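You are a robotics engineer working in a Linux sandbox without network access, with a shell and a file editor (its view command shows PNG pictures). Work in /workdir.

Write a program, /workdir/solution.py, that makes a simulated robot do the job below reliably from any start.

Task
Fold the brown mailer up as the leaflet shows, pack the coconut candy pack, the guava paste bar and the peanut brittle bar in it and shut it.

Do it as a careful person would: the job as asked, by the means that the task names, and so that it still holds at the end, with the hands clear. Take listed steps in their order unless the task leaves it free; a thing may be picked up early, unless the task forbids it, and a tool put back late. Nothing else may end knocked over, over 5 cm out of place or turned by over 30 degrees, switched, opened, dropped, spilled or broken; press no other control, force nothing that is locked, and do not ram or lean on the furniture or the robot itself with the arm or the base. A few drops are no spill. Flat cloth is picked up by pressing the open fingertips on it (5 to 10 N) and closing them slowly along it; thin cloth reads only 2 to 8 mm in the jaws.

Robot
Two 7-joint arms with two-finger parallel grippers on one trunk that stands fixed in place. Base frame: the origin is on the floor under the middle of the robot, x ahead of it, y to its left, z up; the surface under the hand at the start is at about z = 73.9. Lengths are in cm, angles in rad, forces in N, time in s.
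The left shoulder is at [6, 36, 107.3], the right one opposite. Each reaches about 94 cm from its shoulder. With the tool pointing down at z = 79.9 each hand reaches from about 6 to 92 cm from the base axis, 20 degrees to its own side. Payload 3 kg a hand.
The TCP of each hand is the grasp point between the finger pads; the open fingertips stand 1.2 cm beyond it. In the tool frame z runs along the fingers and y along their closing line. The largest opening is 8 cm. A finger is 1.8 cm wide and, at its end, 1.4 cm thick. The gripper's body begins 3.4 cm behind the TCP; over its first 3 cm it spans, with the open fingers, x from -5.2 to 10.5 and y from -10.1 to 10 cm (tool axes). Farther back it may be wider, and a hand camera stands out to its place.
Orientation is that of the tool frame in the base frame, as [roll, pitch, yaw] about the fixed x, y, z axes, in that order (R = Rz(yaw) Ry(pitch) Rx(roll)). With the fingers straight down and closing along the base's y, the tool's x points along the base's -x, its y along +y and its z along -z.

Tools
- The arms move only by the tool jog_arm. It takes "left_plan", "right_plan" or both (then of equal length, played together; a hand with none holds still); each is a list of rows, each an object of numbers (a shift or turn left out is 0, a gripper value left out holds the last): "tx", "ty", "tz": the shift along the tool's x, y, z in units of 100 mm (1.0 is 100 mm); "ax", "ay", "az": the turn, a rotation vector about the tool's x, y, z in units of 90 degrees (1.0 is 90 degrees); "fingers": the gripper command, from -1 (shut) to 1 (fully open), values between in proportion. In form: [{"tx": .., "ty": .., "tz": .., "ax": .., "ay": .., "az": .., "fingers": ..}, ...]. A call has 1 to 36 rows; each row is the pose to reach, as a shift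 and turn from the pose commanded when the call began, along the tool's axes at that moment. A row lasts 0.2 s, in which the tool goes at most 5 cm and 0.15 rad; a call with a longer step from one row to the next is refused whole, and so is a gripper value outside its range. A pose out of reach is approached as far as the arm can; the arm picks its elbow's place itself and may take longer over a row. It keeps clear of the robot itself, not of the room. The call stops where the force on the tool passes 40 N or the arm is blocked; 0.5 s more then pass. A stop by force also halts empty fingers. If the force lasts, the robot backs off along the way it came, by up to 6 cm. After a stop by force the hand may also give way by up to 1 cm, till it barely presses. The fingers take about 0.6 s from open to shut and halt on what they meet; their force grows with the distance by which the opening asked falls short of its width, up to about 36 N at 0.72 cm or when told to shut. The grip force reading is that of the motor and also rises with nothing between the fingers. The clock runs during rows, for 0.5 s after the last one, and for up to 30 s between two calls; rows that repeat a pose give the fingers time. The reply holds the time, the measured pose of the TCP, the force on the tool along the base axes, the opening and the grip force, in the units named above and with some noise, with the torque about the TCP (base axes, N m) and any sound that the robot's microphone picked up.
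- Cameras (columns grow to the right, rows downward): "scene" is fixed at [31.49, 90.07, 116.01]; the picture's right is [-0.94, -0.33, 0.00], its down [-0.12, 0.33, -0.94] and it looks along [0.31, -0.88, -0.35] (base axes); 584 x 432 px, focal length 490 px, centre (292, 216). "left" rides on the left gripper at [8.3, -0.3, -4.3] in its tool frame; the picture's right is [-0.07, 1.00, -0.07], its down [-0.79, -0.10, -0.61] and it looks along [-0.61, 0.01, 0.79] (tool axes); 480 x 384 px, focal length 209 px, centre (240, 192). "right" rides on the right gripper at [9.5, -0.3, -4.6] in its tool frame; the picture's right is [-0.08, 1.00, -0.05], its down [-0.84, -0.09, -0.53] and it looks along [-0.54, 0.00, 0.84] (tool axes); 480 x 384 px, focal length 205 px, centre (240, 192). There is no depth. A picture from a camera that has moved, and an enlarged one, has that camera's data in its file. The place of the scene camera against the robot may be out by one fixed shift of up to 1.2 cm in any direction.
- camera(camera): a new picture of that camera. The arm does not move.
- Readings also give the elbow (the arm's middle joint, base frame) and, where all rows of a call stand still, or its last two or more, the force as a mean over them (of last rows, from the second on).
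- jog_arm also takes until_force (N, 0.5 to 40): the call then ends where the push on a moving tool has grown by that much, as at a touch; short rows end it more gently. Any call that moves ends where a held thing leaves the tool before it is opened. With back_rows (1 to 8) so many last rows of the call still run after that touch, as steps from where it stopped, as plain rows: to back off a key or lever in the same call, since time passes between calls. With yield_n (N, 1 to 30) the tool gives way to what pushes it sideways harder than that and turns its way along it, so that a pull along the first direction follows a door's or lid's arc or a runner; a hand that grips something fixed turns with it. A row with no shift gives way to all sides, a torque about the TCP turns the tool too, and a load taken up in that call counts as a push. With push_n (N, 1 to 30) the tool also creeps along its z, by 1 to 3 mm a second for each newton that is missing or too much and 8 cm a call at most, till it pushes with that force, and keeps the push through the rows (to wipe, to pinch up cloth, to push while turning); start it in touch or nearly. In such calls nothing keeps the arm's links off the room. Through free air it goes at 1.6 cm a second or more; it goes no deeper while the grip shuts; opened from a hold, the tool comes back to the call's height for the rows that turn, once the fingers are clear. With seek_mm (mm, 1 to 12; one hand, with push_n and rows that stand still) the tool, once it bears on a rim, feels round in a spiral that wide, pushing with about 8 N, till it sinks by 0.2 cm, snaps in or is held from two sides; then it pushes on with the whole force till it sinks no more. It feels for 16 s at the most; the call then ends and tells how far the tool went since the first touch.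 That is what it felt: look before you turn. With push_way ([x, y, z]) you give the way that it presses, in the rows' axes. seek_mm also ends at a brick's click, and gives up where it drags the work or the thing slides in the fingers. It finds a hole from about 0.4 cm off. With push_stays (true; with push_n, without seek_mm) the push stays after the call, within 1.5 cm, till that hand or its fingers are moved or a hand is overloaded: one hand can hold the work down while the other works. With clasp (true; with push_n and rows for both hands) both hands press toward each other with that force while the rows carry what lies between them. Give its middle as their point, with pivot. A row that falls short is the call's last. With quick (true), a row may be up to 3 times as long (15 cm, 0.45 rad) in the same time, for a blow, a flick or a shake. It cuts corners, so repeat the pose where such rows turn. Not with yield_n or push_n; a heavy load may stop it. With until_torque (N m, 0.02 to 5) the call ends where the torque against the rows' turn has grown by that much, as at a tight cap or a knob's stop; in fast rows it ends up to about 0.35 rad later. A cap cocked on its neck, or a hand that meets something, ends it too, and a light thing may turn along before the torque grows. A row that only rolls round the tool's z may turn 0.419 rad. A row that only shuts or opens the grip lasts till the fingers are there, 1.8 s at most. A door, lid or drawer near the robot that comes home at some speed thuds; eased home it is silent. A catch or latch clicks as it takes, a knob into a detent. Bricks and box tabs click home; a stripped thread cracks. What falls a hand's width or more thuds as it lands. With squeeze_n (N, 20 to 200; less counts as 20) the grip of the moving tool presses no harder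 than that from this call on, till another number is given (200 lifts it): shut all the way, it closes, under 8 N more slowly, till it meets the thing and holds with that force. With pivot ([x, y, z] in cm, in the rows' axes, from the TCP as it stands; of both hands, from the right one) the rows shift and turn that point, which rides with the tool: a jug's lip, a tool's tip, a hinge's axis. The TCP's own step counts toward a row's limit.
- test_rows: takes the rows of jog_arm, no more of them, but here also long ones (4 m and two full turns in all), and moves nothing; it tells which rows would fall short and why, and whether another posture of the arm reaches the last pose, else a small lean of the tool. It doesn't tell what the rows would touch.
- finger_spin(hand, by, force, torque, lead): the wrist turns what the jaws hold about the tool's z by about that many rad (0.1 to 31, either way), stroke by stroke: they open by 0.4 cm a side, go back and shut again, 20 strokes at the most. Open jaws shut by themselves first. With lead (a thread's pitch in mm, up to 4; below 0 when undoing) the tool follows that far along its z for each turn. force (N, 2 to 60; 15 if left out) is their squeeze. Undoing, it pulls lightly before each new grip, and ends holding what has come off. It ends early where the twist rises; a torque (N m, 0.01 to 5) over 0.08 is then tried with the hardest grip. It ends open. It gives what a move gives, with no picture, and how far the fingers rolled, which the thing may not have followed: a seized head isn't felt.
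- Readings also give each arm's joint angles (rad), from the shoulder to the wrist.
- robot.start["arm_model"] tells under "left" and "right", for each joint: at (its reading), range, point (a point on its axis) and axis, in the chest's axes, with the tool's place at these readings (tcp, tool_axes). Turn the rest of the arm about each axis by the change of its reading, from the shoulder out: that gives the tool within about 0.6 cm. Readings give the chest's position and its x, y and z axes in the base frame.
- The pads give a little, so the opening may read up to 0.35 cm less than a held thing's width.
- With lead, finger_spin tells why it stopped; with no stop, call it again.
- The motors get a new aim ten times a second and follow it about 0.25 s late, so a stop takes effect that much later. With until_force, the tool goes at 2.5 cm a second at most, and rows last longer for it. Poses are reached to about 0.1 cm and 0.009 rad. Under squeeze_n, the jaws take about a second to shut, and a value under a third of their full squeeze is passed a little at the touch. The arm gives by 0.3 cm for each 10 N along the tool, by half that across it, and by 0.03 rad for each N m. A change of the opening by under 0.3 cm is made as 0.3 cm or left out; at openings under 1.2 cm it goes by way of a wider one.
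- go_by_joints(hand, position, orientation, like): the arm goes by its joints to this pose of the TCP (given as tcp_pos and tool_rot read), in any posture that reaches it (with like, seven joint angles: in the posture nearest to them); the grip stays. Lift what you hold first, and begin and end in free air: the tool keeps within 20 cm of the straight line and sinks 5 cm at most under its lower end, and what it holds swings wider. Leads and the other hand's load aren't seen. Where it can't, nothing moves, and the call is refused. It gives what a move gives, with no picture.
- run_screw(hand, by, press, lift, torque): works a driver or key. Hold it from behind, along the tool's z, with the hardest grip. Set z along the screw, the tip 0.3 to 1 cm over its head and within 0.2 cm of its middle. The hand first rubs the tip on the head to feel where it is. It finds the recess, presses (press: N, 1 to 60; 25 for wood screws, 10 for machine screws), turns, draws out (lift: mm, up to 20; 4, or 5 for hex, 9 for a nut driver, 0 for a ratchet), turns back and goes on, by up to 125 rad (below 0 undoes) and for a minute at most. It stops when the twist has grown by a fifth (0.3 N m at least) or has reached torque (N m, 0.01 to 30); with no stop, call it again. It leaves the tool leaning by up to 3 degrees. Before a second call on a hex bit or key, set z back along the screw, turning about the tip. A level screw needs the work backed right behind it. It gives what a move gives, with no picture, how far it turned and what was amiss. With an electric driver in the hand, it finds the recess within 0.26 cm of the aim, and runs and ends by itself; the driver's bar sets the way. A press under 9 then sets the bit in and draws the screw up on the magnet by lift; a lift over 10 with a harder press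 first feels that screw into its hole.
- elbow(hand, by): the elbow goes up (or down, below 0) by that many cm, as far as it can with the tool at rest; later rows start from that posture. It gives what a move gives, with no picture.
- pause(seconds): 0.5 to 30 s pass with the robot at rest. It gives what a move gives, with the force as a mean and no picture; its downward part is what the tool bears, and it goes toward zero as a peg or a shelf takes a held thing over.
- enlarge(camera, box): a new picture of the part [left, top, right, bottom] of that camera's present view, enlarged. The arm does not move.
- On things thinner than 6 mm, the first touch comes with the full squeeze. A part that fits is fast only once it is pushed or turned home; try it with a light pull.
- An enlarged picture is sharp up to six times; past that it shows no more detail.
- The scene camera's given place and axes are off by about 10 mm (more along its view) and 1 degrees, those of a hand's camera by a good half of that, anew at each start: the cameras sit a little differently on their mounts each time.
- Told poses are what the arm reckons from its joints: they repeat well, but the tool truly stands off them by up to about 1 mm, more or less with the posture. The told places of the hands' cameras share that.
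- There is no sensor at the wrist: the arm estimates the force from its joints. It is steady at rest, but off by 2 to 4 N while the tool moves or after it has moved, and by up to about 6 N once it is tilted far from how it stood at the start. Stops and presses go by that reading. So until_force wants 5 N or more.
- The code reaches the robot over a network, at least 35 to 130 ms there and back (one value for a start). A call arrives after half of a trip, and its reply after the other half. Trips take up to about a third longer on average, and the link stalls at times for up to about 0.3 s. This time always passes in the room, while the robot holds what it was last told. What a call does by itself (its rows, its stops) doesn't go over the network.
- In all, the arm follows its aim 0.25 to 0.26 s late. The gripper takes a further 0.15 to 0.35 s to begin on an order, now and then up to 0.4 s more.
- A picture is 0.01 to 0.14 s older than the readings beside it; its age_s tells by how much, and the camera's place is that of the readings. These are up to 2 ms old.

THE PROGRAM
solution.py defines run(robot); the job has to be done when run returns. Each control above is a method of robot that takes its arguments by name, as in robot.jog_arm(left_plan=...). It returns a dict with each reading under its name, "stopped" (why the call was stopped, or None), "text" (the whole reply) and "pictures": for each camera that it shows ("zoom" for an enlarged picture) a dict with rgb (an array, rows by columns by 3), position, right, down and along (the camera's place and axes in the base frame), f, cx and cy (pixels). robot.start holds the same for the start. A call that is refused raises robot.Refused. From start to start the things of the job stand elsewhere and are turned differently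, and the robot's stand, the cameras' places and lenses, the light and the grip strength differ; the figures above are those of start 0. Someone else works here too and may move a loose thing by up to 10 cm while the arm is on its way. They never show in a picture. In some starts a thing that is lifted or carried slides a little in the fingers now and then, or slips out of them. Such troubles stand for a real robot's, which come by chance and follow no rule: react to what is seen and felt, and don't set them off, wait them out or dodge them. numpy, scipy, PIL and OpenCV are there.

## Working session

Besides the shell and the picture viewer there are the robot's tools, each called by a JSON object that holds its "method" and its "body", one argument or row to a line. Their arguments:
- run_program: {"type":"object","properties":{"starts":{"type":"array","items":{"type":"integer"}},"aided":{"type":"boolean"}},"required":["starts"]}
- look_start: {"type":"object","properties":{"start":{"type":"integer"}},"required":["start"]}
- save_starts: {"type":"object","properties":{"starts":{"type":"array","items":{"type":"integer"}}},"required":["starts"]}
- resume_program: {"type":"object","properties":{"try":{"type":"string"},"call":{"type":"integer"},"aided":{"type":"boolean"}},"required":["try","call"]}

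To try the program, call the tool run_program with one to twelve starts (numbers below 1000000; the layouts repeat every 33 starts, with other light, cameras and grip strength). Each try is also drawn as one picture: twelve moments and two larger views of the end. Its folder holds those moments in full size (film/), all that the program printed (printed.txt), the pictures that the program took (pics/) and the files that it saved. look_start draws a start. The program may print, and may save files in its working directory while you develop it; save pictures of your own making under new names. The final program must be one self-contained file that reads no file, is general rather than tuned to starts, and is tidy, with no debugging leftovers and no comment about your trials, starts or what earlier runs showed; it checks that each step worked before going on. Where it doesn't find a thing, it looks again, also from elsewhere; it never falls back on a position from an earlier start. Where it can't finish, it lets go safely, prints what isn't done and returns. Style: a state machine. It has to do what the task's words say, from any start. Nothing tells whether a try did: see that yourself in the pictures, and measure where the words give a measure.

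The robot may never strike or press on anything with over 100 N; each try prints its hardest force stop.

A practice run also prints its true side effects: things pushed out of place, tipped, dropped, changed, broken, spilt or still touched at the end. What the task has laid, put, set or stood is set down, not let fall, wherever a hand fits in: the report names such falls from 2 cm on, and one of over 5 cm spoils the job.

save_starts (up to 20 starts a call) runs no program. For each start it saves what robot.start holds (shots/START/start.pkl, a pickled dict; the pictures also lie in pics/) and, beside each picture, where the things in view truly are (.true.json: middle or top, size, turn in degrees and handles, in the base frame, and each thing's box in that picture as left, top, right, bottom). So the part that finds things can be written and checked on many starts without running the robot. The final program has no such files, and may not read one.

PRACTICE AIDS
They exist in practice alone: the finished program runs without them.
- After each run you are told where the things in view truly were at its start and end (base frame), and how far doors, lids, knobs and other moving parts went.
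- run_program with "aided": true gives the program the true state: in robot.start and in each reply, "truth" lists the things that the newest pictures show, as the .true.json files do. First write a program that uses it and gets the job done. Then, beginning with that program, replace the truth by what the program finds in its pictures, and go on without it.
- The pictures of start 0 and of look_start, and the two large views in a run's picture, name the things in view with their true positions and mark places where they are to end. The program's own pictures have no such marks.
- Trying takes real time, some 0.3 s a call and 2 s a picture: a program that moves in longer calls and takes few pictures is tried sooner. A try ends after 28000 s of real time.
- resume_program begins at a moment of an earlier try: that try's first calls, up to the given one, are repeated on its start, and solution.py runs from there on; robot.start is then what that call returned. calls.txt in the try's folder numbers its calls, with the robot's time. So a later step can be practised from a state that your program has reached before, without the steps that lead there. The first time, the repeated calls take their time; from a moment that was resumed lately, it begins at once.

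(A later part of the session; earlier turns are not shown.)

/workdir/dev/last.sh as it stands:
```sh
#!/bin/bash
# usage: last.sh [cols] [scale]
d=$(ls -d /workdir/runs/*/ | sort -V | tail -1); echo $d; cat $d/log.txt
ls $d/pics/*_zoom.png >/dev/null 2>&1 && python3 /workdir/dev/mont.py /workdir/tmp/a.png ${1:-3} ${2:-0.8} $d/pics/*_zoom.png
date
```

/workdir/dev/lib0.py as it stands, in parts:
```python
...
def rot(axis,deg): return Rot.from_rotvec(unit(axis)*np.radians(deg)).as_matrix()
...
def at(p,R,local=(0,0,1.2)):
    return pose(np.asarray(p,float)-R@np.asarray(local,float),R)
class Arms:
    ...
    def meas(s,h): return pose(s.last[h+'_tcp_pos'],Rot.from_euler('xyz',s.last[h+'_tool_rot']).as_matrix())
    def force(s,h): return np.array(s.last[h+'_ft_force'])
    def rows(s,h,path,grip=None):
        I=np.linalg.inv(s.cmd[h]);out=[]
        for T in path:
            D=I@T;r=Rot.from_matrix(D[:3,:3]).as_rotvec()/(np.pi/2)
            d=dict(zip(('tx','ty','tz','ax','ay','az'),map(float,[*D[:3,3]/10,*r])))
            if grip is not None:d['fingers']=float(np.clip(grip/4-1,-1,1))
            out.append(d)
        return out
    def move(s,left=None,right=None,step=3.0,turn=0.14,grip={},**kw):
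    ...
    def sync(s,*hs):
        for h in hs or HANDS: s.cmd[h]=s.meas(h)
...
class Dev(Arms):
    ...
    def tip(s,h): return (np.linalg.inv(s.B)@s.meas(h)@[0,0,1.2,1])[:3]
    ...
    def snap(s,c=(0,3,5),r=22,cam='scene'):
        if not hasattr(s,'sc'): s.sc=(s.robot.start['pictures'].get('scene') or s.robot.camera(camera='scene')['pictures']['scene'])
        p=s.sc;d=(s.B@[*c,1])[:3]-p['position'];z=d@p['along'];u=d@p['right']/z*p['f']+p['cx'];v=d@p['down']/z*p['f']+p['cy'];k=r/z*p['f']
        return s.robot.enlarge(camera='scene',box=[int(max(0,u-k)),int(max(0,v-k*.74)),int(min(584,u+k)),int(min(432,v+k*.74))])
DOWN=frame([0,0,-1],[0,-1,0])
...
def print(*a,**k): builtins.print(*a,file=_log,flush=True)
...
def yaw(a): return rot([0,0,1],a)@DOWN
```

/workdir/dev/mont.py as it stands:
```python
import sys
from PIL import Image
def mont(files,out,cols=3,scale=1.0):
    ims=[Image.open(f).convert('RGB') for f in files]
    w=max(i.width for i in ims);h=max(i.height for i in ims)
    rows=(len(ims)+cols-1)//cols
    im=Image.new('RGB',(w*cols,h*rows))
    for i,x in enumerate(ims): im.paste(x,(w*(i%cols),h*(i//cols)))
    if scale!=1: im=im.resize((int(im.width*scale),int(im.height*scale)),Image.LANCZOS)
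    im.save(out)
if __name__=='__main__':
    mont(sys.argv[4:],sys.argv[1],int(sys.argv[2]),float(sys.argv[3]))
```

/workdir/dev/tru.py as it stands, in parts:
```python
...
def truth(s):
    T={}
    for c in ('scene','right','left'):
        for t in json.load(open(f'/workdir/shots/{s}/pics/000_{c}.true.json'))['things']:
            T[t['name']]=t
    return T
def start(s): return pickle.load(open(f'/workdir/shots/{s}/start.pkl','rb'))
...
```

View /workdir/start0/pics/000_scene.png

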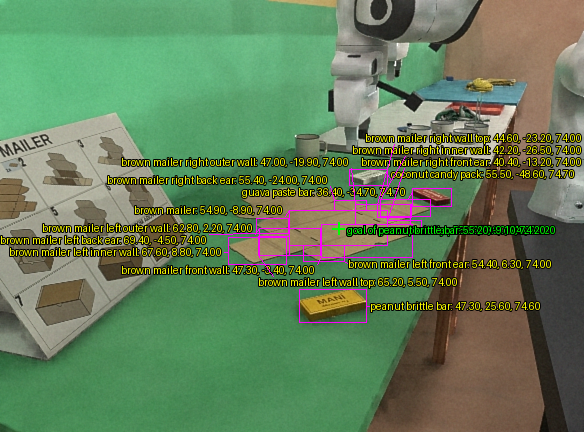

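```bash
cd /workdir && ls tmp pics start0/pics runs/003_start1 runs/003_start1/pics runs/017_start23 runs/017_start23/film; cat dev/geo.py dev/tru.py dev/rect.py; python3 dev/mont.py tmp/a.png 2 1.0 shots/8/pics/000_left.png shots/8/pics/000_right.png
```

```text
pics:

runs/003_start1:
calls.txt
film
film.png
pics
printed.txt
solution.py

runs/003_start1/pics:
000_left.json
000_left.png
000_right.json
000_right.png
000_scene.json
000_scene.png
001_zoom.json
001_zoom.png
002_zoom.json
002_zoom.png
003_zoom.json
003_zoom.png
004_zoom.json
004_zoom.png
005_zoom.json
005_zoom.png
006_zoom.json
006_zoom.png
007_zoom.json
007_zoom.png
008_zoom.json
008_zoom.png
009_zoom.json
009_zoom.png
010_zoom.json
010_zoom.png

runs/017_start23:
calls.txt
film
film.png
log.txt
pics
printed.txt
solution.py

runs/017_start23/film:
00_75s.png
01_86s.png
02_92s.png
03_125s.png
04_159s.png
05_179s.png
06_203s.png
07_229s.png
08_244s.png
09_273s.png
10_288s.png
11_321s.png

start0/pics:
000_left.json
000_left.png
000_right.json
000_right.png
000_scene.json
000_scene.png

tmp:
a.png
sc0.png
sc1.png
sc2.png
top.png
import sys; sys.path.insert(0,'dev')
from tru import *
import numpy as np, collections
D={}
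for s in range(33):
    T=truth(s); m=T['brown mailer']; a=np.radians(m['yaw']); 
    P={('base','centre'):m['centre'],('inside','top'):T['brown mailer inside']['top']}
    for n,t in T.items():
        if 'pivot' in t:
            P[(n[13:],'pivot')]=t['pivot'];P[(n[13:],'centre')]=t['centre']
            if 'handles' in t:P[(n[13:],'handle')]=t['handles'][0]
    D[s]=[np.array(m['centre'][:2]),a,{k:np.array(v[:2]) for k,v in P.items()}]
R=lambda a:np.array([[np.cos(a),-np.sin(a)],[np.sin(a),np.cos(a)]])
for it in range(5):
    L=collections.defaultdict(list)
    for c,a,P in D.values():
        for k,v in P.items(): L[k].append(R(-a)@(v-c))
    M={k:np.mean(v,0) for k,v in L.items()}
    for s,(c,a,P) in D.items():
        A=np.array([M[k] for k in P]);B=np.array(list(P.values()))
        A0=A-A.mean(0);B0=B-B.mean(0)
        a=np.arctan2((A0[:,0]*B0[:,1]-A0[:,1]*B0[:,0]).sum(),(A0*B0).sum()); D[s][1]=a; D[s][0]=B.mean(0)-R(a)@A.mean(0)
for k in sorted(M): print(k,M[k].round(2),np.std(L[k],0).round(2),len(L[k]))
pickle.dump({s:(D[s][0],D[s][1]) for s in D},open('dev/blankposes.pkl','wb'))
for s in range(33):
    T=truth(s)
    o=[]
    for n in ('coconut candy pack','guava paste bar','peanut brittle bar'):
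        t=T[n]
        if 'size' in t:o.append(t['size'])
        else:
            c=np.array(t['corners']);o.append(sorted([round(float(np.linalg.norm(c[1]-c[0])),1),round(float(np.linalg.norm(c[2]-c[1])),1),round(t['top_z']-float(c[0,2]),1)])[::-1])
    print(s,o, {k:v for k,v in T['leaflet'].items() if k not in('name','box')} if 'leaflet' in T else '')
import json,pickle,glob
def truth(s):
    T={}
    for c in ('scene','right','left'):
        for t in json.load(open(f'/workdir/shots/{s}/pics/000_{c}.true.json'))['things']:
            T[t['name']]=t
    return T
def start(s): return pickle.load(open(f'/workdir/shots/{s}/start.pkl','rb'))
if __name__=='__main__':
    names=set()
    for s in range(33):
        T=truth(s); d=start(s); names|=set(T)
        m=T['brown mailer']
        print(s,m['centre'],m.get('size'),m.get('yaw'),len(T),'|',[(T[n]['centre'][:2]) if n in T else None for n in ('coconut candy pack','guava paste bar','peanut brittle bar')], d['left_tcp_pos'],d['right_tcp_pos'], d['pictures']['scene']['position'])
    print(names)
import pickle,numpy as np,cv2
B,pics=pickle.load(open('runs/004_start27/top.pkl','rb'))
S=30
xs=np.arange(-28,28,1/S);ys=np.arange(33,-16,-1/S)
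X,Y=np.meshgrid(xs,ys);P=np.stack([X,Y,0*X+0.33],-1)@B[:3,:3].T+B[:3,3]
out=np.zeros(X.shape+(3,),np.uint8)
for p in pics:
    d=P-p['position'];z=d@p['along'];u=(d@p['right']/z*p['f']+p['cx']-.5).astype('f');v=(d@p['down']/z*p['f']+p['cy']-.5).astype('f')
    im=cv2.remap(p['rgb'],u,v,cv2.INTER_CUBIC);m=(u>1)&(v>1)&(u<p['rgb'].shape[1]-2)&(v<p['rgb'].shape[0]-2);out[m]=im[m]
cv2.imwrite('tmp/top.png',out[...,::-1])
```

View /workdir/tmp/a.png

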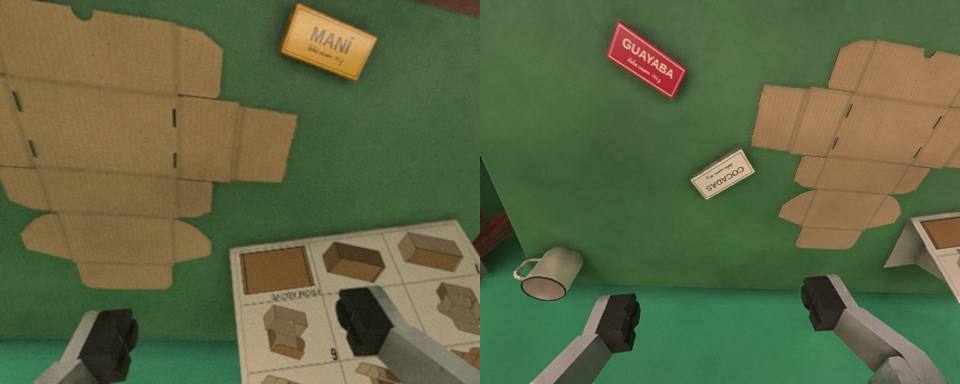

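```bash
cd /workdir && python3 dev/mont.py tmp/a.png 4 0.7 runs/003_start1/pics/0*_zoom.png; python3 dev/mont.py tmp/b.png 2 1.0 runs/017_start23/film/03*.png runs/017_start23/film/07*.png
```

```text
(no output)
```

View /workdir/tmp/a.png

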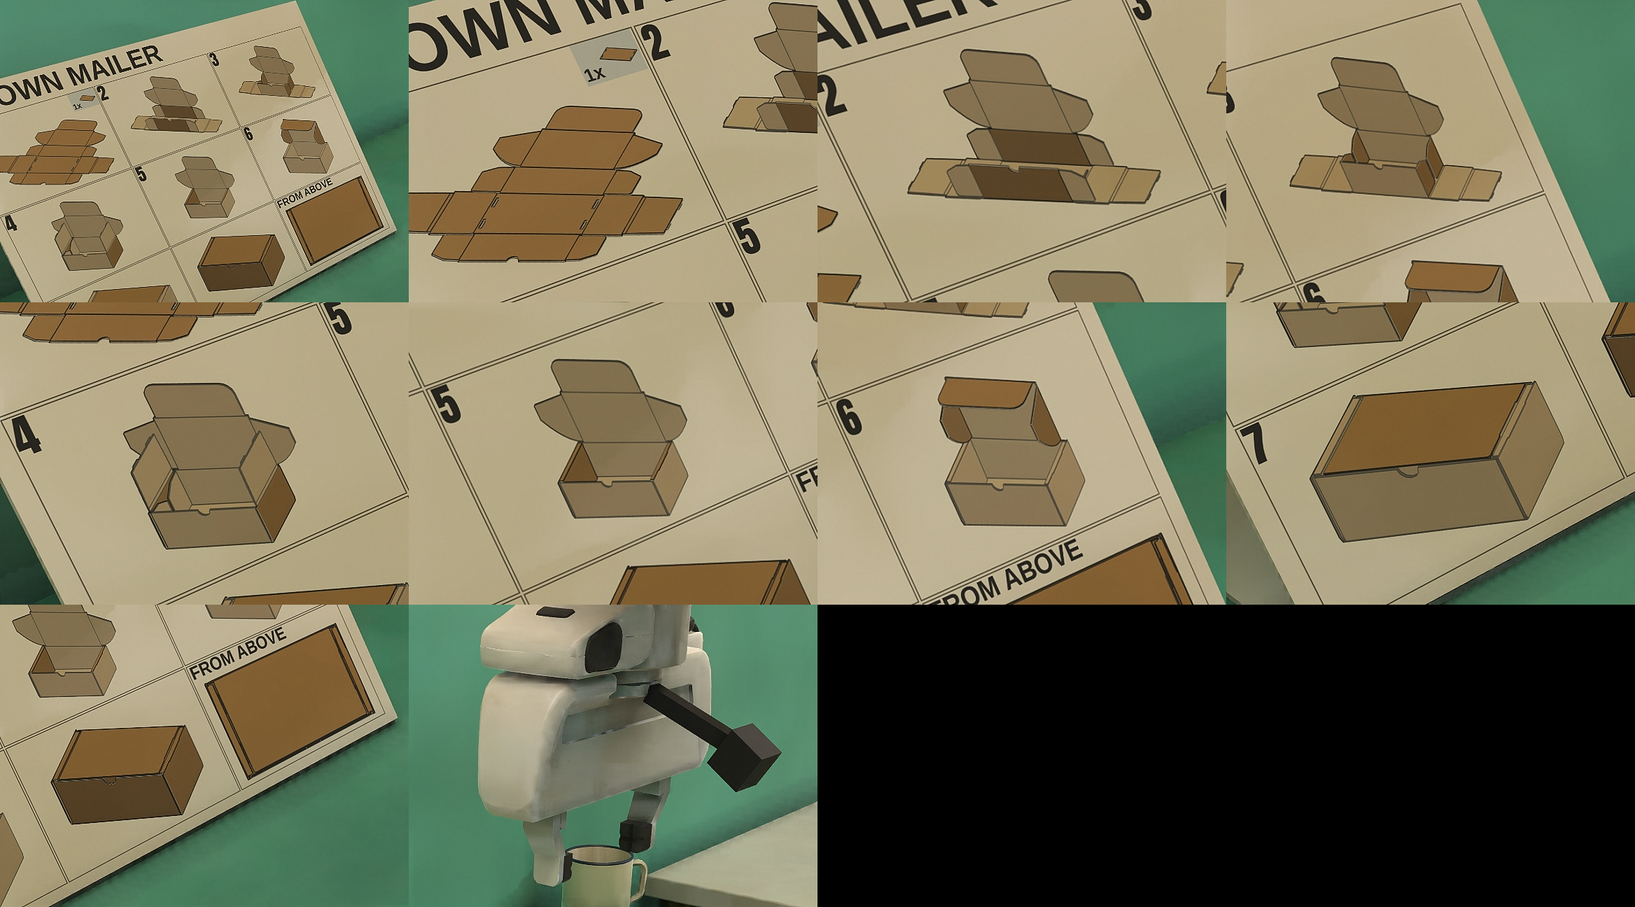

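View /workdir/tmp/top.png

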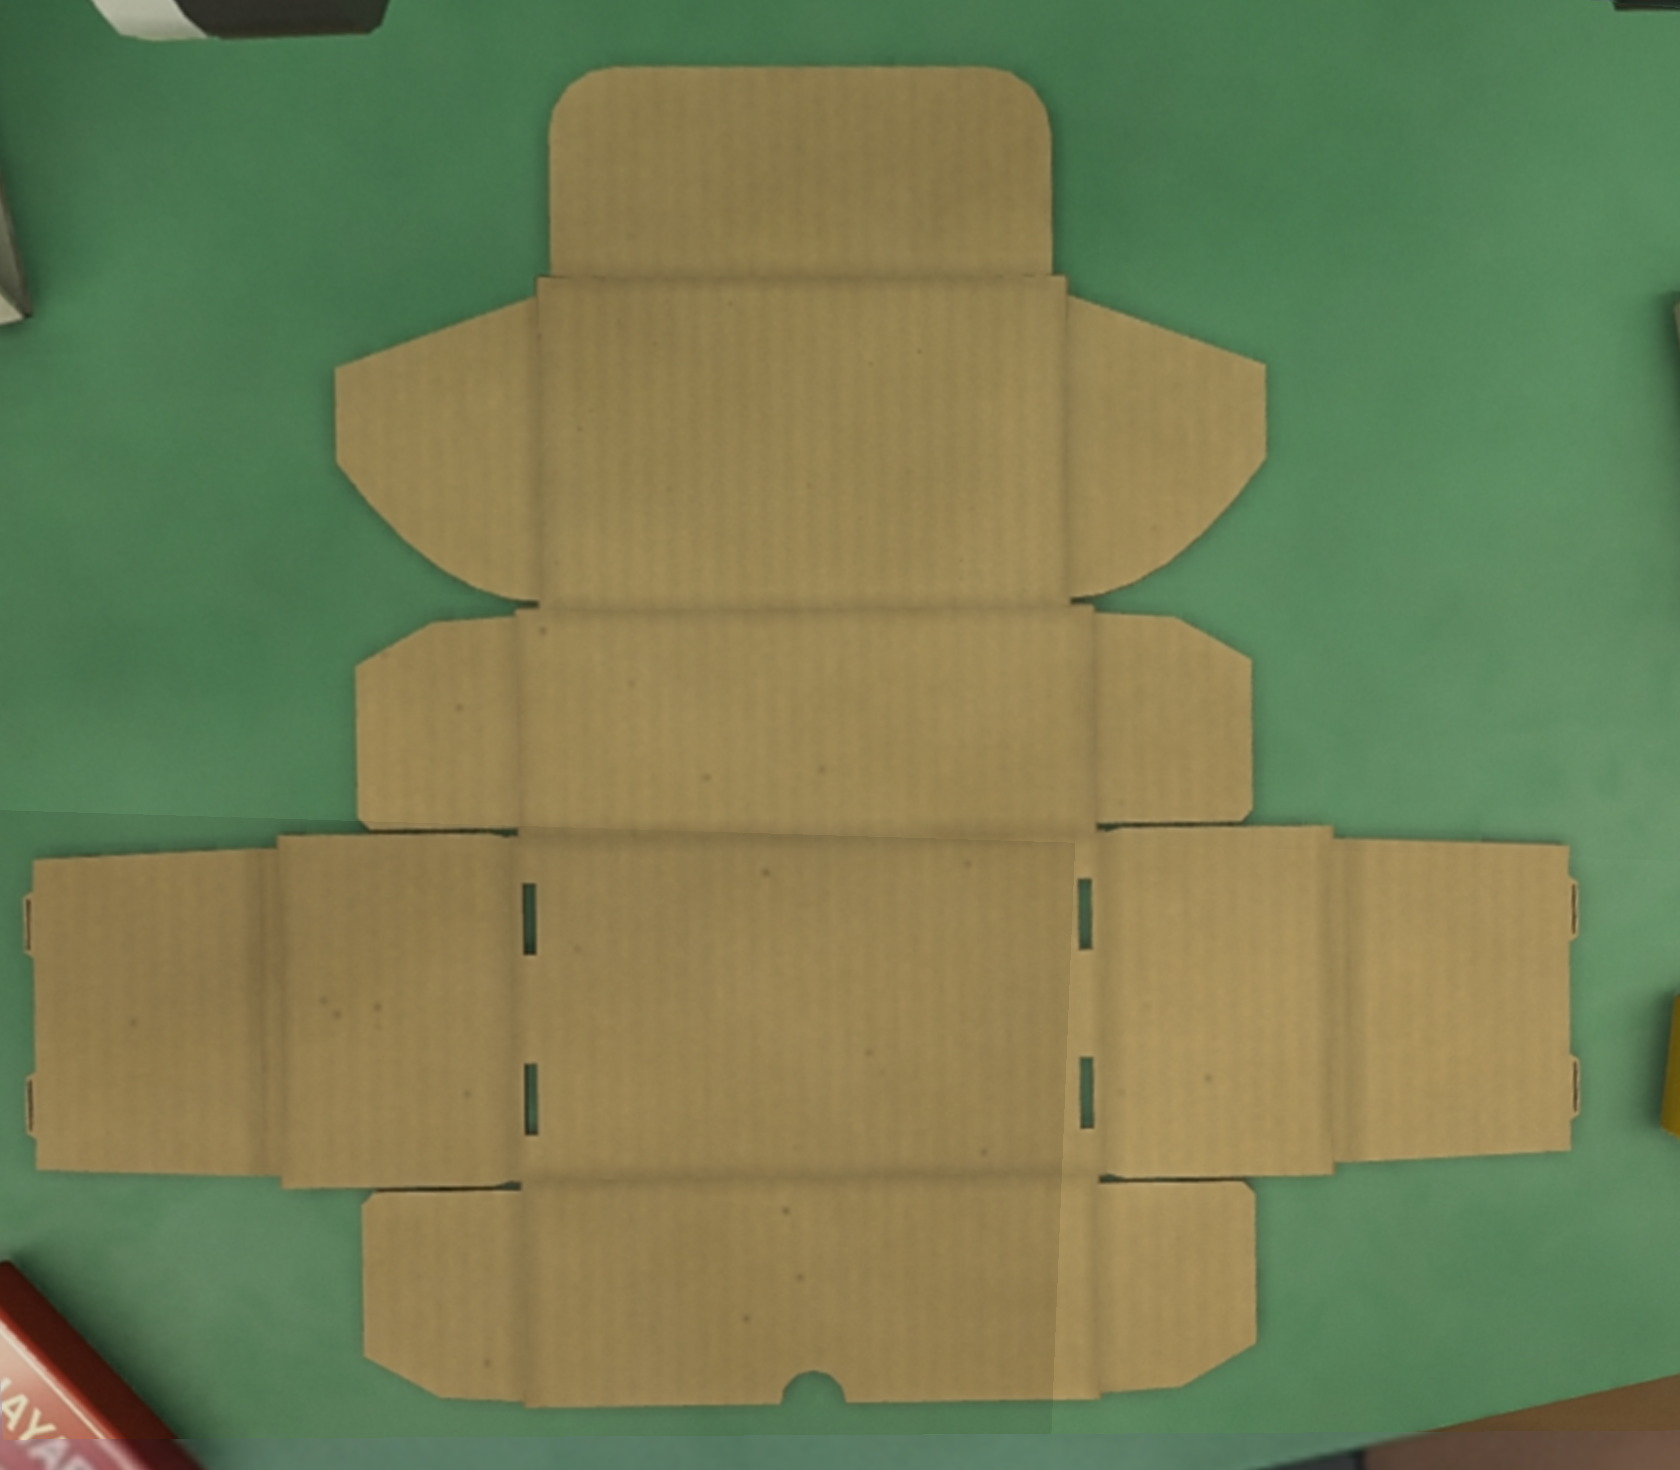

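```bash
cd /workdir && python3 -c "
import sys; sys.path.insert(0,'dev')
from tru import *
T=truth(8)
for n in ('brown mailer','brown mailer lid','brown mailer back wall','brown mailer right inner wall','brown mailer inside','guava paste bar'): print(T.get(n))
print(list(T))
d=start(8); print(d['arm_model']['left']); print(d['arm_model']['right']); print([k for k in d])
"; cat dev/e5.py; cat dev/e4.py
```

```text
{'name': 'brown mailer', 'centre': [47.9, -10.7, 74.4], 'size': [19.6, 11.3, 0.3], 'yaw': -99.0, 'tilt': 0, 'foot_top_z': [74.2, 74.5], 'box': [3, 75, 180, 178]}
{'name': 'brown mailer lid', 'centre': [66.3, -13.7, 74.4], 'moves': 'turns', 'axis': [-0.16, -0.99, 0.0], 'pivot': [60.8, -12.8, 74.4], 'now': -0.0, 'shut_open': [90.0, 0.0], 'box': [57, 212, 175, 266]}
{'name': 'brown mailer back wall', 'centre': [57.2, -12.2, 74.4], 'moves': 'turns', 'axis': [-0.16, -0.99, 0.0], 'pivot': [53.4, -11.6, 74.4], 'now': -0.0, 'shut_open': [90.0, 0.0], 'box': [37, 167, 179, 219]}
{'name': 'brown mailer right inner wall', 'centre': [44.4, -32.2, 74.4], 'handles': [[43.9, -35.0, 74.4]], 'moves': 'turns', 'axis': [-0.99, 0.16, 0.0], 'pivot': [45.0, -28.5, 74.4], 'now': 0.0, 'shut_open': [90.0, 0.0]}
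{'name': 'brown mailer inside', 'top': [48.3, -10.8, 74.5], 'size': [15.2, 8.6], 'yaw': -99.0}
{'name': 'guava paste bar', 'centre': [35.3, -52.3, 75.1], 'size': [10.1, 4.8, 1.7], 'yaw': 55.0, 'tilt': 0, 'foot_top_z': [74.2, 76.0]}
['brown mailer', 'coconut candy pack', 'brown mailer inside', 'guava paste bar', 'peanut brittle bar', 'brown mailer left wall top', 'brown mailer left outer wall', 'brown mailer left inner wall', 'brown mailer left front ear', 'brown mailer left back ear', 'brown mailer front wall', 'brown mailer back wall', 'brown mailer right inner wall', 'brown mailer left lid wing', 'brown mailer right wall top', 'brown mailer lid']
{'at': [0.47421, -0.01187, 0.15464, 2.23297, 0.00227, 0.92084, 0.62727], 'range': [[-2.86234, 2.86234], [-1.72788, 1.72788], [-2.86234, 2.86234], [0.10472, 3.03687], [-2.86234, 2.86234], [-0.57596, 3.12414], [-3.64774, 2.07694]], 'point': [[6.0, 36.0, 0.0], [6.0, 36.0, 0.0], [5.66, 36.17, 31.6], [12.34, 31.32, 31.7], [41.11, 10.43, 15.01], [41.11, 10.43, 15.01], [48.23, 5.27, 4.3]], 'axis': [[0.0, 0.0, -1.0], [0.4566, 0.8896, 0.0], [0.0106, -0.0055, -0.9999], [0.5882, 0.8087, 0.0018], [-0.6442, 0.4672, 0.6055], [0.5871, 0.8095, 0.0], [0.0004, -0.0003, 1.0]], 'slides': [False, False, False, False, False, False, False], 'tcp': [48.22, 5.27, -5.7], 'tool_axes': [[-1.0, 0.0002, 0.0004], [0.0002, 1.0, 0.0003], [-0.0004, 0.0003, -1.0]]}
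{'at': [-0.22427, -0.45274, 0.0075, 2.54748, 0.00349, 1.04685, -0.21904], 'range': [[-2.86234, 2.86234], [-1.72788, 1.72788], [-2.86234, 2.86234], [0.10472, 3.03687], [-2.86234, 2.86234], [-0.57596, 3.12414], [-3.64774, 2.07694]], 'point': [[6.0, -36.0, 0.0], [6.0, -36.0, 0.0], [-7.48, -32.93, 28.42], [-0.23, -34.52, 32.03], [36.26, -42.62, 19.96], [36.26, -42.62, 19.96], [44.85, -44.53, 9.26]], 'axis': [[0.0, 0.0, 1.0], [0.2223, 0.975, 0.0], [-0.4265, 0.0973, 0.8993], [0.2158, 0.9764, -0.0033], [0.8451, -0.1884, -0.5003], [0.2175, 0.9761, -0.0002], [0.0, -0.0002, -1.0]], 'slides': [False, False, False, False, False, False, False], 'tcp': [44.85, -44.54, -0.74], 'tool_axes': [[-1.0, 0.0002, 0.0], [0.0002, 1.0, -0.0002], [0.0, -0.0002, -1.0]]}
['stopped', 'text', 't', 'left_tcp_pos', 'left_tool_rot', 'left_ft_force', 'left_torque', 'left_width', 'left_grip_force', 'left_joint angles', 'left_elbow', 'right_tcp_pos', 'right_tool_rot', 'right_ft_force', 'right_torque', 'right_width', 'right_grip_force', 'right_joint angles', 'right_elbow', 'chest position', 'chest axes', 'pictures', 'arm_model']
def run(robot):
    A=Dev(robot);P=A.P
    RL=rot([0,1,0],-12)@yaw(-90);Y=19.5
    A.move(left=P([-14.3,Y,3],RL),right=P([23,Y,3],DOWN),grip={'left':0,'right':8})
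    A.move(right=[P([23,Y,.5],DOWN),P([23,Y,-.35],DOWN)],step=.5);A.rep('touch');A.B[2,3]+=A.tip('right')[2]+.01;A.move(right=P([23,Y,2],DOWN))
    A.move(left=P([-14.3,Y,1],RL));press(A,'left',25);A.rep('press')
    loc=(0,4*np.sign(DOWN[0,1]),1.2)
    def Q(L,a,tl,dz=0):
        t=np.radians(a)
        return P([8.7+L*np.cos(t)+(.15-dz)*np.sin(t),Y,.15+L*np.sin(t)-(.15-dz)*np.cos(t)],rot([0,1,0],tl)@DOWN,loc)
    A.move(right=[Q(7.2,0,3,1),Q(7.2,0,3,.07)],step=1)
    A.move(right=Q(6.2,0,3,.07));A.rep('pre',['right'])
    for a0,a1 in ((0,20),(20,30)):
        A.move(right=[Q(6.2,a,3-a*.35,.07) for a in np.linspace(a0,a1,5)[1:]]);A.rep(f'up {a1}',['right']);assert tru(A.last)['right lid wing']['now']>10
    A.move(right=Q(7.8,30,3));A.rep('off',['right'])
    A.move(right=[Q(7.5,10,3),Q(7.2,0,3,.07)],step=1)
    A.move(right=Q(6.3,0,3,.07));A.rep('pre',['right'])
    for a0,a1 in ((0,20),(20,35),(35,55)):
        A.move(right=[Q(6.2-a/100,a,3+max(0,a-10)*.6,.07) for a in np.linspace(a0,a1,5)[1:]]);A.rep(f'up {a1}',['right']);assert tru(A.last)['right lid wing']['now']>10
    A.move(right=Q(5,55,30));A.rep('slide',['right']);A.snap((10,Y,3),12)
    release(A,'left');A.rep('rel')
    A.move(left=P([-23,0,3],RL),grip={'left':8});A.move(left=P([-23,0,1],RL));press(A,'left',25);A.rep('press')
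    for seq in ((55,45,35,25,15),(35,50,70,90),(75,60,45,35),(60,90,110),(90,70,55),(80,105,120,135),(110,90,60)):
        A.move(right=[Q(5,a,np.clip(90-a,-5,30)) for a in seq],step=1);A.rep(f'b {seq[-1]}',['right'])
    for i in range(2):
        A.last=robot.pause(seconds=15);A.rep('later',['right'])
    A.snap((10,Y,3),12)
def run(robot):
    A=Dev(robot);A.B[2,3]+=0.05;P=A.P
    RH=rot([0,1,0],-10)@rot([1,0,0],-12)@rot([0,0,1],-179)@DOWN
    A.move(left=[P([-15,3,15],rot([0,0,1],-90)@DOWN),P([-15,3,10],RH)],grip={'left':0})
    A.move(right=[P([25,-14.8,12],DOWN),P([3,-14.8,3],DOWN)],grip={'right':0})
    A.move(left=P([3,3,3],RH));A.rep('l')
    A.move(left=P([3,3,1],RH))
    A.move(left=[A.cmd['left']]*5,push_n=25,push_stays=True,push_way=list(map(float,A.cmd['left'][:3,:3].T@[0,0,-1])));A.rep('press')
    z0=0.06
    A.move(right=P([3,-14.8,z0+.3],DOWN))
    A.move(right=P([3,-14.8,z0],DOWN));A.rep('lvl',['right'])
    for y in (-14,-13.85,-13.7):
        A.move(right=P([3,y,z0],DOWN));A.rep(f'y {y:.1f}',['right'])
    L=-5.65-(y+0.9)
    for a in (3,6,10,15,20,30):
        t=np.radians(a)
        A.move(right=P([3,-5.65-L*np.cos(t)-0.9-.15*np.sin(t),z0+L*np.sin(t)],DOWN),step=.3);A.rep(f'a {a}',['right'])
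    A.snap((3,-5,13),30)
    A.move(left=[P([3,3,3],RH),P([0,14,3],RH)]);A.sync('left');A.rep('free',['right']);A.move(left=P([0,14,1],RH));A.move(left=[A.cmd['left']]*5,push_n=15,push_stays=True)
    def arc(a,L=6.3):
        t=np.radians(a);return P([3,-5.65-L*np.cos(t)-0.9-.15,z0+L*np.sin(t)],DOWN)
    for a in (30,20,10,30,45,60,50,40,30,60,75,90,80,70,60,50,40):
        A.move(right=arc(a),step=.6);A.rep(f'a {a}',['right'])
    A.snap((3,-10,3),12)
```

```bash
cd /workdir && cat > dev/e7.py <<'EOF'
def run(robot):
    A=Dev(robot);P=A.P
    sc=robot.start['pictures']['scene'];print(sc['position'],A.B[:3,3])
    z0=A.B[2,3]
    def W(p,R): return at([p[0],p[1],z0+p[2]],rot([0,0,1],-90)@R)
    def test(h,path):
        r=robot.test_rows(**{h+'_plan':A.rows(h,path)})
        return [v for k,v in r.items() if 'short' in k]
    A.move(left=W([48,25,20],yaw(-90)),right=W([48,-35,20],DOWN))
    for tag,RL in (('vert',yaw(-90)),('tilt30',rot([0,1,0],-30)@yaw(-90)),('long',DOWN),('long20',rot([0,1,0],-20)@DOWN)):
        A.move(left=W([48,5,10],RL))
        for t2,RR in (('camout',yaw(90)),('long',DOWN),('long20',rot([0,1,0],20)@DOWN)):
            A.move(right=W([48,-28,10],RR))
            print(tag,t2,test('right',[W([48,5-33+i,10],RR) for i in range(1,34)]))
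    A.move(left=W([45,45,20],DOWN))
    c=np.array([48,-15,z0+22]);v=np.array(sc['position'])-c;a=np.degrees(np.arctan2(v[1],v[0]))
    out=[]
    for k in (0,90):
        y=(a+k+60)%180-60
        A.move(right=at(c,rot([0,0,1],y-90)@DOWN))
        r=A.snap((np.linalg.inv(A.B)@[*(c+[0,0,11]),1])[:3],19);out.append((A.meas('right'),r['pictures']['zoom']))
    pickle.dump(out,open('hand.pkl','wb'))
    for tag,R in (('black',rot([0,1,0],65)@yaw(-75)@rot([0,0,1],15)),('cam',rot([0,1,0],45)@yaw(90)),('end',rot([0,1,0],50)@DOWN)):
      try:
        if tag=='black': R=rot([1,0,0],-60)@DOWN
        A.move(right=W([50,-48,10],R),grip={'right':0})
        A.move(right=W([50,-48,0],R),step=.5,until_force=8);print(tag,A.tip('right'),A.force('right'),A.last['right_torque'],A.meas('right')[:3,:3].T@[0,0,-1])
        A.move(right=W([50,-48,10],R))
      except RuntimeError: A.sync()
EOF
cat dev/lib0.py dev/e7.py > solution.py; python3 dev/tru.py | sed -n '24p;28p'
```

```text
23 [36.3, -12.8, 73.3] [19.6, 11.3, 0.3] -91.0 16 | [[77.0, -32.7], [44.4, 29.1], [50.1, -53.5]] [47.87, 7.92, 103.16] [38.33, -41.41, 102.15] [  2.14 -88.78 114.43]
27 [54.0, 7.5, 73.2] [19.6, 11.3, 0.3] -94.0 16 | [[69.5, -26.6], [42.5, 33.2], [48.9, -25.9]] [54.82, 19.45, 98.52] [64.25, -23.27, 104.71] [  5.26 132.39 137.09]
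```

{"method": "run_program", "body": {
  "starts": [27],
  "aided": true
}}

```text
start 27: the program ran to its end; ended at 77 s after 43 calls; force stops 0; side effects: none; picture: runs/018_start27/film.png
truly, at the start (base frame, cm): brown mailer middle [54.0, 7.5, 73.2], turned -94.0 degrees; coconut candy pack middle [69.5, -26.6, 73.9]; brown mailer inside top [54.4, 7.5, 73.3], turned -94.0 degrees; guava paste bar middle [42.5, 33.2, 73.9], turned -142.0 degrees; peanut brittle bar middle [48.9, -25.9, 73.9], turned 79.0 degrees; brown mailer left outer wall middle [55.0, 21.1, 73.2], turned to -0.0 degrees (shut 90.0, open 0.0); brown mailer left wall top middle [55.3, 25.2, 73.2], turned to 0.0 degrees (shut 90.0, open 0.0); brown mailer left front ear middle [45.6, 20.2, 73.2], turned to -0.0 degrees (shut 90.0, open 0.0); brown mailer left back ear middle [64.1, 18.9, 73.2], turned to 0.0 degrees (shut 90.0, open 0.0); brown mailer left inner wall middle [55.6, 29.2, 73.2], turned to 0.0 degrees (shut 90.0, open 0.0); brown mailer front wall middle [44.7, 8.2, 73.2], turned to 0.0 degrees (shut 90.0, open 0.0); brown mailer back wall middle [63.4, 6.9, 73.2], turned to -0.0 degrees (shut 90.0, open 0.0); brown mailer left lid wing middle [73.4, 17.7, 73.2], turned to 0.0 degrees (shut 90.0, open 0.0); brown mailer lid middle [72.6, 6.2, 73.2], turned to -0.0 degrees (shut 90.0, open 0.0); brown mailer right inner wall middle [52.5, -14.1, 73.2], turned to 0.0 degrees (shut 90.0, open 0.0); brown mailer right outer wall middle [53.1, -6.0, 73.2], turned to -0.0 degrees (shut 90.0, open 0.0)
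truly, at the end (base frame, cm): brown mailer middle [54.0, 7.5, 73.2], turned -94.0 degrees; coconut candy pack middle [69.5, -26.6, 73.9]; brown mailer inside top [54.4, 7.5, 73.3], turned -94.0 degrees; guava paste bar middle [42.5, 33.2, 73.9], turned -142.0 degrees; peanut brittle bar middle [48.9, -25.9, 73.9], turned 79.0 degrees; brown mailer left inner wall middle [55.6, 29.2, 73.2], turned to 0.0 degrees (shut 90.0, open 0.0); brown mailer left wall top middle [55.3, 25.2, 73.2], turned to 0.0 degrees (shut 90.0, open 0.0); brown mailer left front ear middle [45.6, 20.2, 73.2], turned to -0.0 degrees (shut 90.0, open 0.0); brown mailer left outer wall middle [55.0, 21.1, 73.2], turned to -0.0 degrees (shut 90.0, open 0.0); brown mailer right inner wall middle [52.5, -14.1, 73.2], turned to 0.0 degrees (shut 90.0, open 0.0); brown mailer left back ear middle [64.1, 18.9, 73.2], turned to 0.0 degrees (shut 90.0, open 0.0); brown mailer right wall top middle [52.8, -10.1, 73.2], turned to 0.0 degrees (shut 90.0, open 0.0); leaflet middle [84.9, 53.3, 86.3], turned -81.0 degrees; brown mailer front wall middle [44.7, 8.2, 73.2], turned to 0.0 degrees (shut 90.0, open 0.0); brown mailer right outer wall middle [53.1, -6.0, 73.2], turned to -0.0 degrees (shut 90.0, open 0.0); brown mailer left lid wing middle [73.4, 17.7, 73.2], turned to 0.0 degrees (shut 90.0, open 0.0)
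truly, parts that move: brown mailer left outer wall turns from 90 (shut) to 0 (open) degrees: -0 at the start, -0 to -0 on the way, -0 at the end; brown mailer left wall top turns from 90 (shut) to 0 (open) degrees: 0 at the start, 0 to 0 on the way, 0 at the end; brown mailer left front ear turns from 90 (shut) to 0 (open) degrees: -0 at the start, -0 to -0 on the way, -0 at the end; brown mailer left back ear turns from 90 (shut) to 0 (open) degrees: 0 at the start, 0 to 0 on the way, 0 at the end; brown mailer left inner wall turns from 90 (shut) to 0 (open) degrees: 0 at the start, 0 to 0 on the way, 0 at the end; brown mailer front wall turns from 90 (shut) to 0 (open) degrees: 0 at the start, 0 to 0 on the way, 0 at the end; brown mailer back wall turns from 90 (shut) to 0 (open) degrees: -0 at the start, -0 to -0 on the way, -0 at the end; brown mailer left lid wing turns from 90 (shut) to 0 (open) degrees: 0 at the start, 0 to 0 on the way, 0 at the end
```

```bash
cd /workdir && bash dev/last.sh 2 1.2
```

```text
/workdir/runs/018_start27/
[  5.26 132.39 137.09] [54.   7.5 73. ]
vert camout ['row 24, 25, 26, 27, 28, 29, 30, 31, 32, 33 (row 24: the arm would meet the other arm; short by 1.0 cm and 0.0 rad; no clear posture reaches the last pose from here)']
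vert long ['row 24, 25, 26, 27, 28, 29, 30, 31, 32, 33 (row 24: the arm would meet the other arm; short by 0.9 cm and 0.0 rad; no clear posture reaches the last pose from here)']
vert long20 ['row 30, 31, 32, 33 (row 30: the arm would meet the other arm; short by 0.9 cm and 0.0 rad; no clear posture reaches the last pose from here; it does with the tool turned by [0.192, -0.175, -0.07] rad about the base axes)']
tilt30 camout ['row 29, 30, 31, 32, 33 (row 29: the arm would meet the other arm; short by 1.0 cm and 0.0 rad; no clear posture reaches the last pose from here; it does with the tool turned by [0.262, 0.0, 0.0] rad about the base axes)']
tilt30 long ['row 29, 30, 31, 32, 33 (row 29: the arm would meet the other arm; short by 0.9 cm and 0.0 rad; no clear posture reaches the last pose from here; it does with the tool turned by [0.262, 0.0, 0.0] rad about the base axes)']
tilt30 long20 []
long camout ['row 25, 26, 27, 28, 29, 30, 31, 32, 33 (row 25: the arm would meet the other arm; short by 1.0 cm and 0.0 rad; no clear posture reaches the last pose from here)']
long long ['row 24, 25, 26, 27, 28, 29, 30, 31, 32, 33 (row 24: the arm would meet the other arm; short by 0.9 cm and 0.0 rad; no clear posture reaches the last pose from here)']
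long long20 ['row 30, 31, 32, 33 (row 30: the arm would meet the other arm; short by 1.0 cm and 0.0 rad; no clear posture reaches the last pose from here; it does with the tool turned by [0.192, -0.175, -0.07] rad about the base axes)']
long20 camout ['row 26, 27, 28, 29, 30, 31, 32, 33 (row 26: the arm would meet the other arm; short by 1.0 cm and 0.0 rad; no clear posture reaches the last pose from here; it does with the tool turned by [0.524, 0.0, 0.0] rad about the base axes)']
long20 long ['row 26, 27, 28, 29, 30, 31, 32, 33 (row 26: the arm would meet the other arm; short by 0.8 cm and 0.0 rad; no clear posture reaches the last pose from here; it does with the tool turned by [0.367, 0.367, 0.0] rad about the base axes)']
long20 long20 []
   EXTRA {'stopped in row 18 (right hand)': "the force on the tool changed by as much as was asked; the commanded pose now lies on the row's line, as far along as the tool got"}
   STOP stopped in row 18 (right hand): the force on the tool changed by as much as was asked; the commanded pose now lies on the row's line, as far along as the tool got ['right']
black [55.62 -0.04  1.66] [1.9 0.5 1.2] [-0.07, 0.12, 0.01] [-0.86 -0.    0.5 ]
   EXTRA {'stopped in row 17 (right hand)': "the force on the tool changed by as much as was asked; the commanded pose now lies on the row's line, as far along as the tool got"}
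   STOP stopped in row 17 (right hand): the force on the tool changed by as much as was asked; the commanded pose now lies on the row's line, as far along as the tool got ['right']
cam [55.63 -0.15  2.45] [-1.4 -0.8  1.6] [0.16, -0.15, -0.11] [ 0.7  -0.    0.71]
   EXTRA {'stopped in row 14 (right hand)': "the force on the tool changed by as much as was asked; the commanded pose now lies on the row's line, as far along as the tool got"}
   STOP stopped in row 14 (right hand): the force on the tool changed by as much as was asked; the commanded pose now lies on the row's line, as far along as the tool got ['right']
end [55.71 -0.16  4.23] [-2.7 -0.7 -0.4] [0.32, -0.37, -0.36] [ 0.   -0.77  0.64]
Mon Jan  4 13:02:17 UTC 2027
```

```bash
cd /workdir && cat > dev/handview.py <<'EOF'
import pickle,numpy as np,cv2
out=pickle.load(open('runs/018_start27/hand.pkl','rb'))
ims=[];S=22
for T,p in out:
    v=T[:3,:3].T@(np.array(p['position'])-T[:3,3]);ax=0 if abs(v[1])>abs(v[0]) else 1
    print(v,ax)
    a=np.arange(-14,14,1/S);b=np.arange(-24,3,1/S);A,B=np.meshgrid(a,b)
    L=np.zeros(A.shape+(3,));L[...,ax]=A;L[...,2]=B
    d=L@T[:3,:3].T+T[:3,3]-p['position'];z=d@p['along'];u=(d@p['right']/z*p['f']+p['cx']-.5).astype('f');w=(d@p['down']/z*p['f']+p['cy']-.5).astype('f')
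    im=cv2.remap(p['rgb'],u,w,cv2.INTER_CUBIC).copy()
    for k in range(-14,15,2):
        for j in range(-24,3,2): cv2.circle(im,(int((k+14)*S),int((j+24)*S)),2 if k and j else 3,(255,255,0) if k and j else (255,0,0),-1)
    ims.append(im)
cv2.imwrite('tmp/a.png',np.hstack(ims)[...,::-1])
EOF
python3 dev/handview.py
```

```text
[-153.29169876   -0.1889407   -41.3110057 ] 1
[-3.61732072e-03  1.53531044e+02 -4.06455299e+01] 0
```

View /workdir/tmp/a.png

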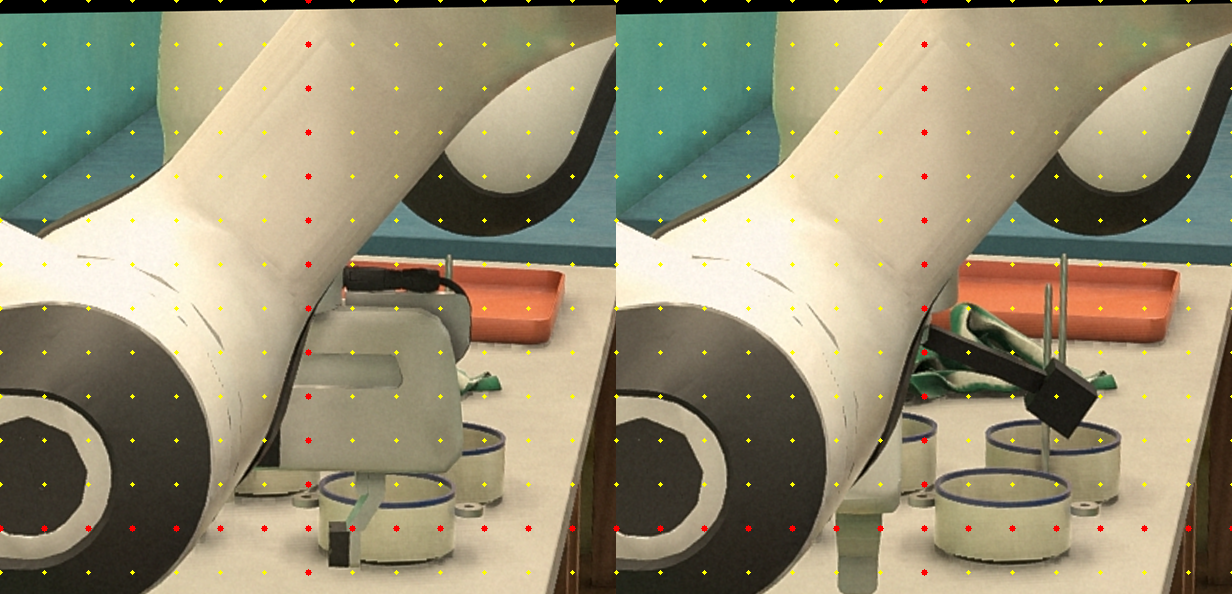

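```bash
cd /workdir && cat > dev/topview.py <<'EOF'
import sys; sys.path.insert(0,'dev')
from tru import *
import numpy as np,cv2
def top(s,S=3.2):
    d=start(s);z=truth(s)['brown mailer']['foot_top_z'][0]
    Y,X=np.meshgrid(np.arange(70,-80,-1/S),np.arange(115,5,-1/S));P=np.stack([X,Y,0*X+z],-1);out=np.zeros(X.shape+(3,),np.uint8)
    for c in ('scene','right','left'):
        p=d['pictures'][c];q=P-p['position'];w=q@p['along'];u=(q@p['right']/w*p['f']+p['cx']-.5).astype('f');v=(q@p['down']/w*p['f']+p['cy']-.5).astype('f')
        im=cv2.remap(p['rgb'],u,v,cv2.INTER_LINEAR);m=(w>0)&(u>1)&(v>1)&(u<p['rgb'].shape[1]-2)&(v<(265 if c!='scene' else 430));out[m]=im[m]
    for x in range(20,111,10):
        for y in range(-70,70,10): cv2.circle(out,(int((70-y)*S),int((115-x)*S)),2 if (x==50 or y==0) else 1,(255,255,255),-1)
    cv2.putText(out,str(s),(5,22),0,.8,(255,255,0),2)
    return out
if __name__=='__main__':
    L=[top(int(s)) for s in sys.argv[2:]];c=int(sys.argv[1])
    while len(L)%c:L.append(L[0]*0)
    cv2.imwrite('tmp/a.png',np.vstack([np.hstack(L[i:i+c]) for i in range(0,len(L),c)])[...,::-1])
EOF
python3 dev/topview.py 3 23 8 27 19 1 14 0 3 5
```

```text
(no output)
```

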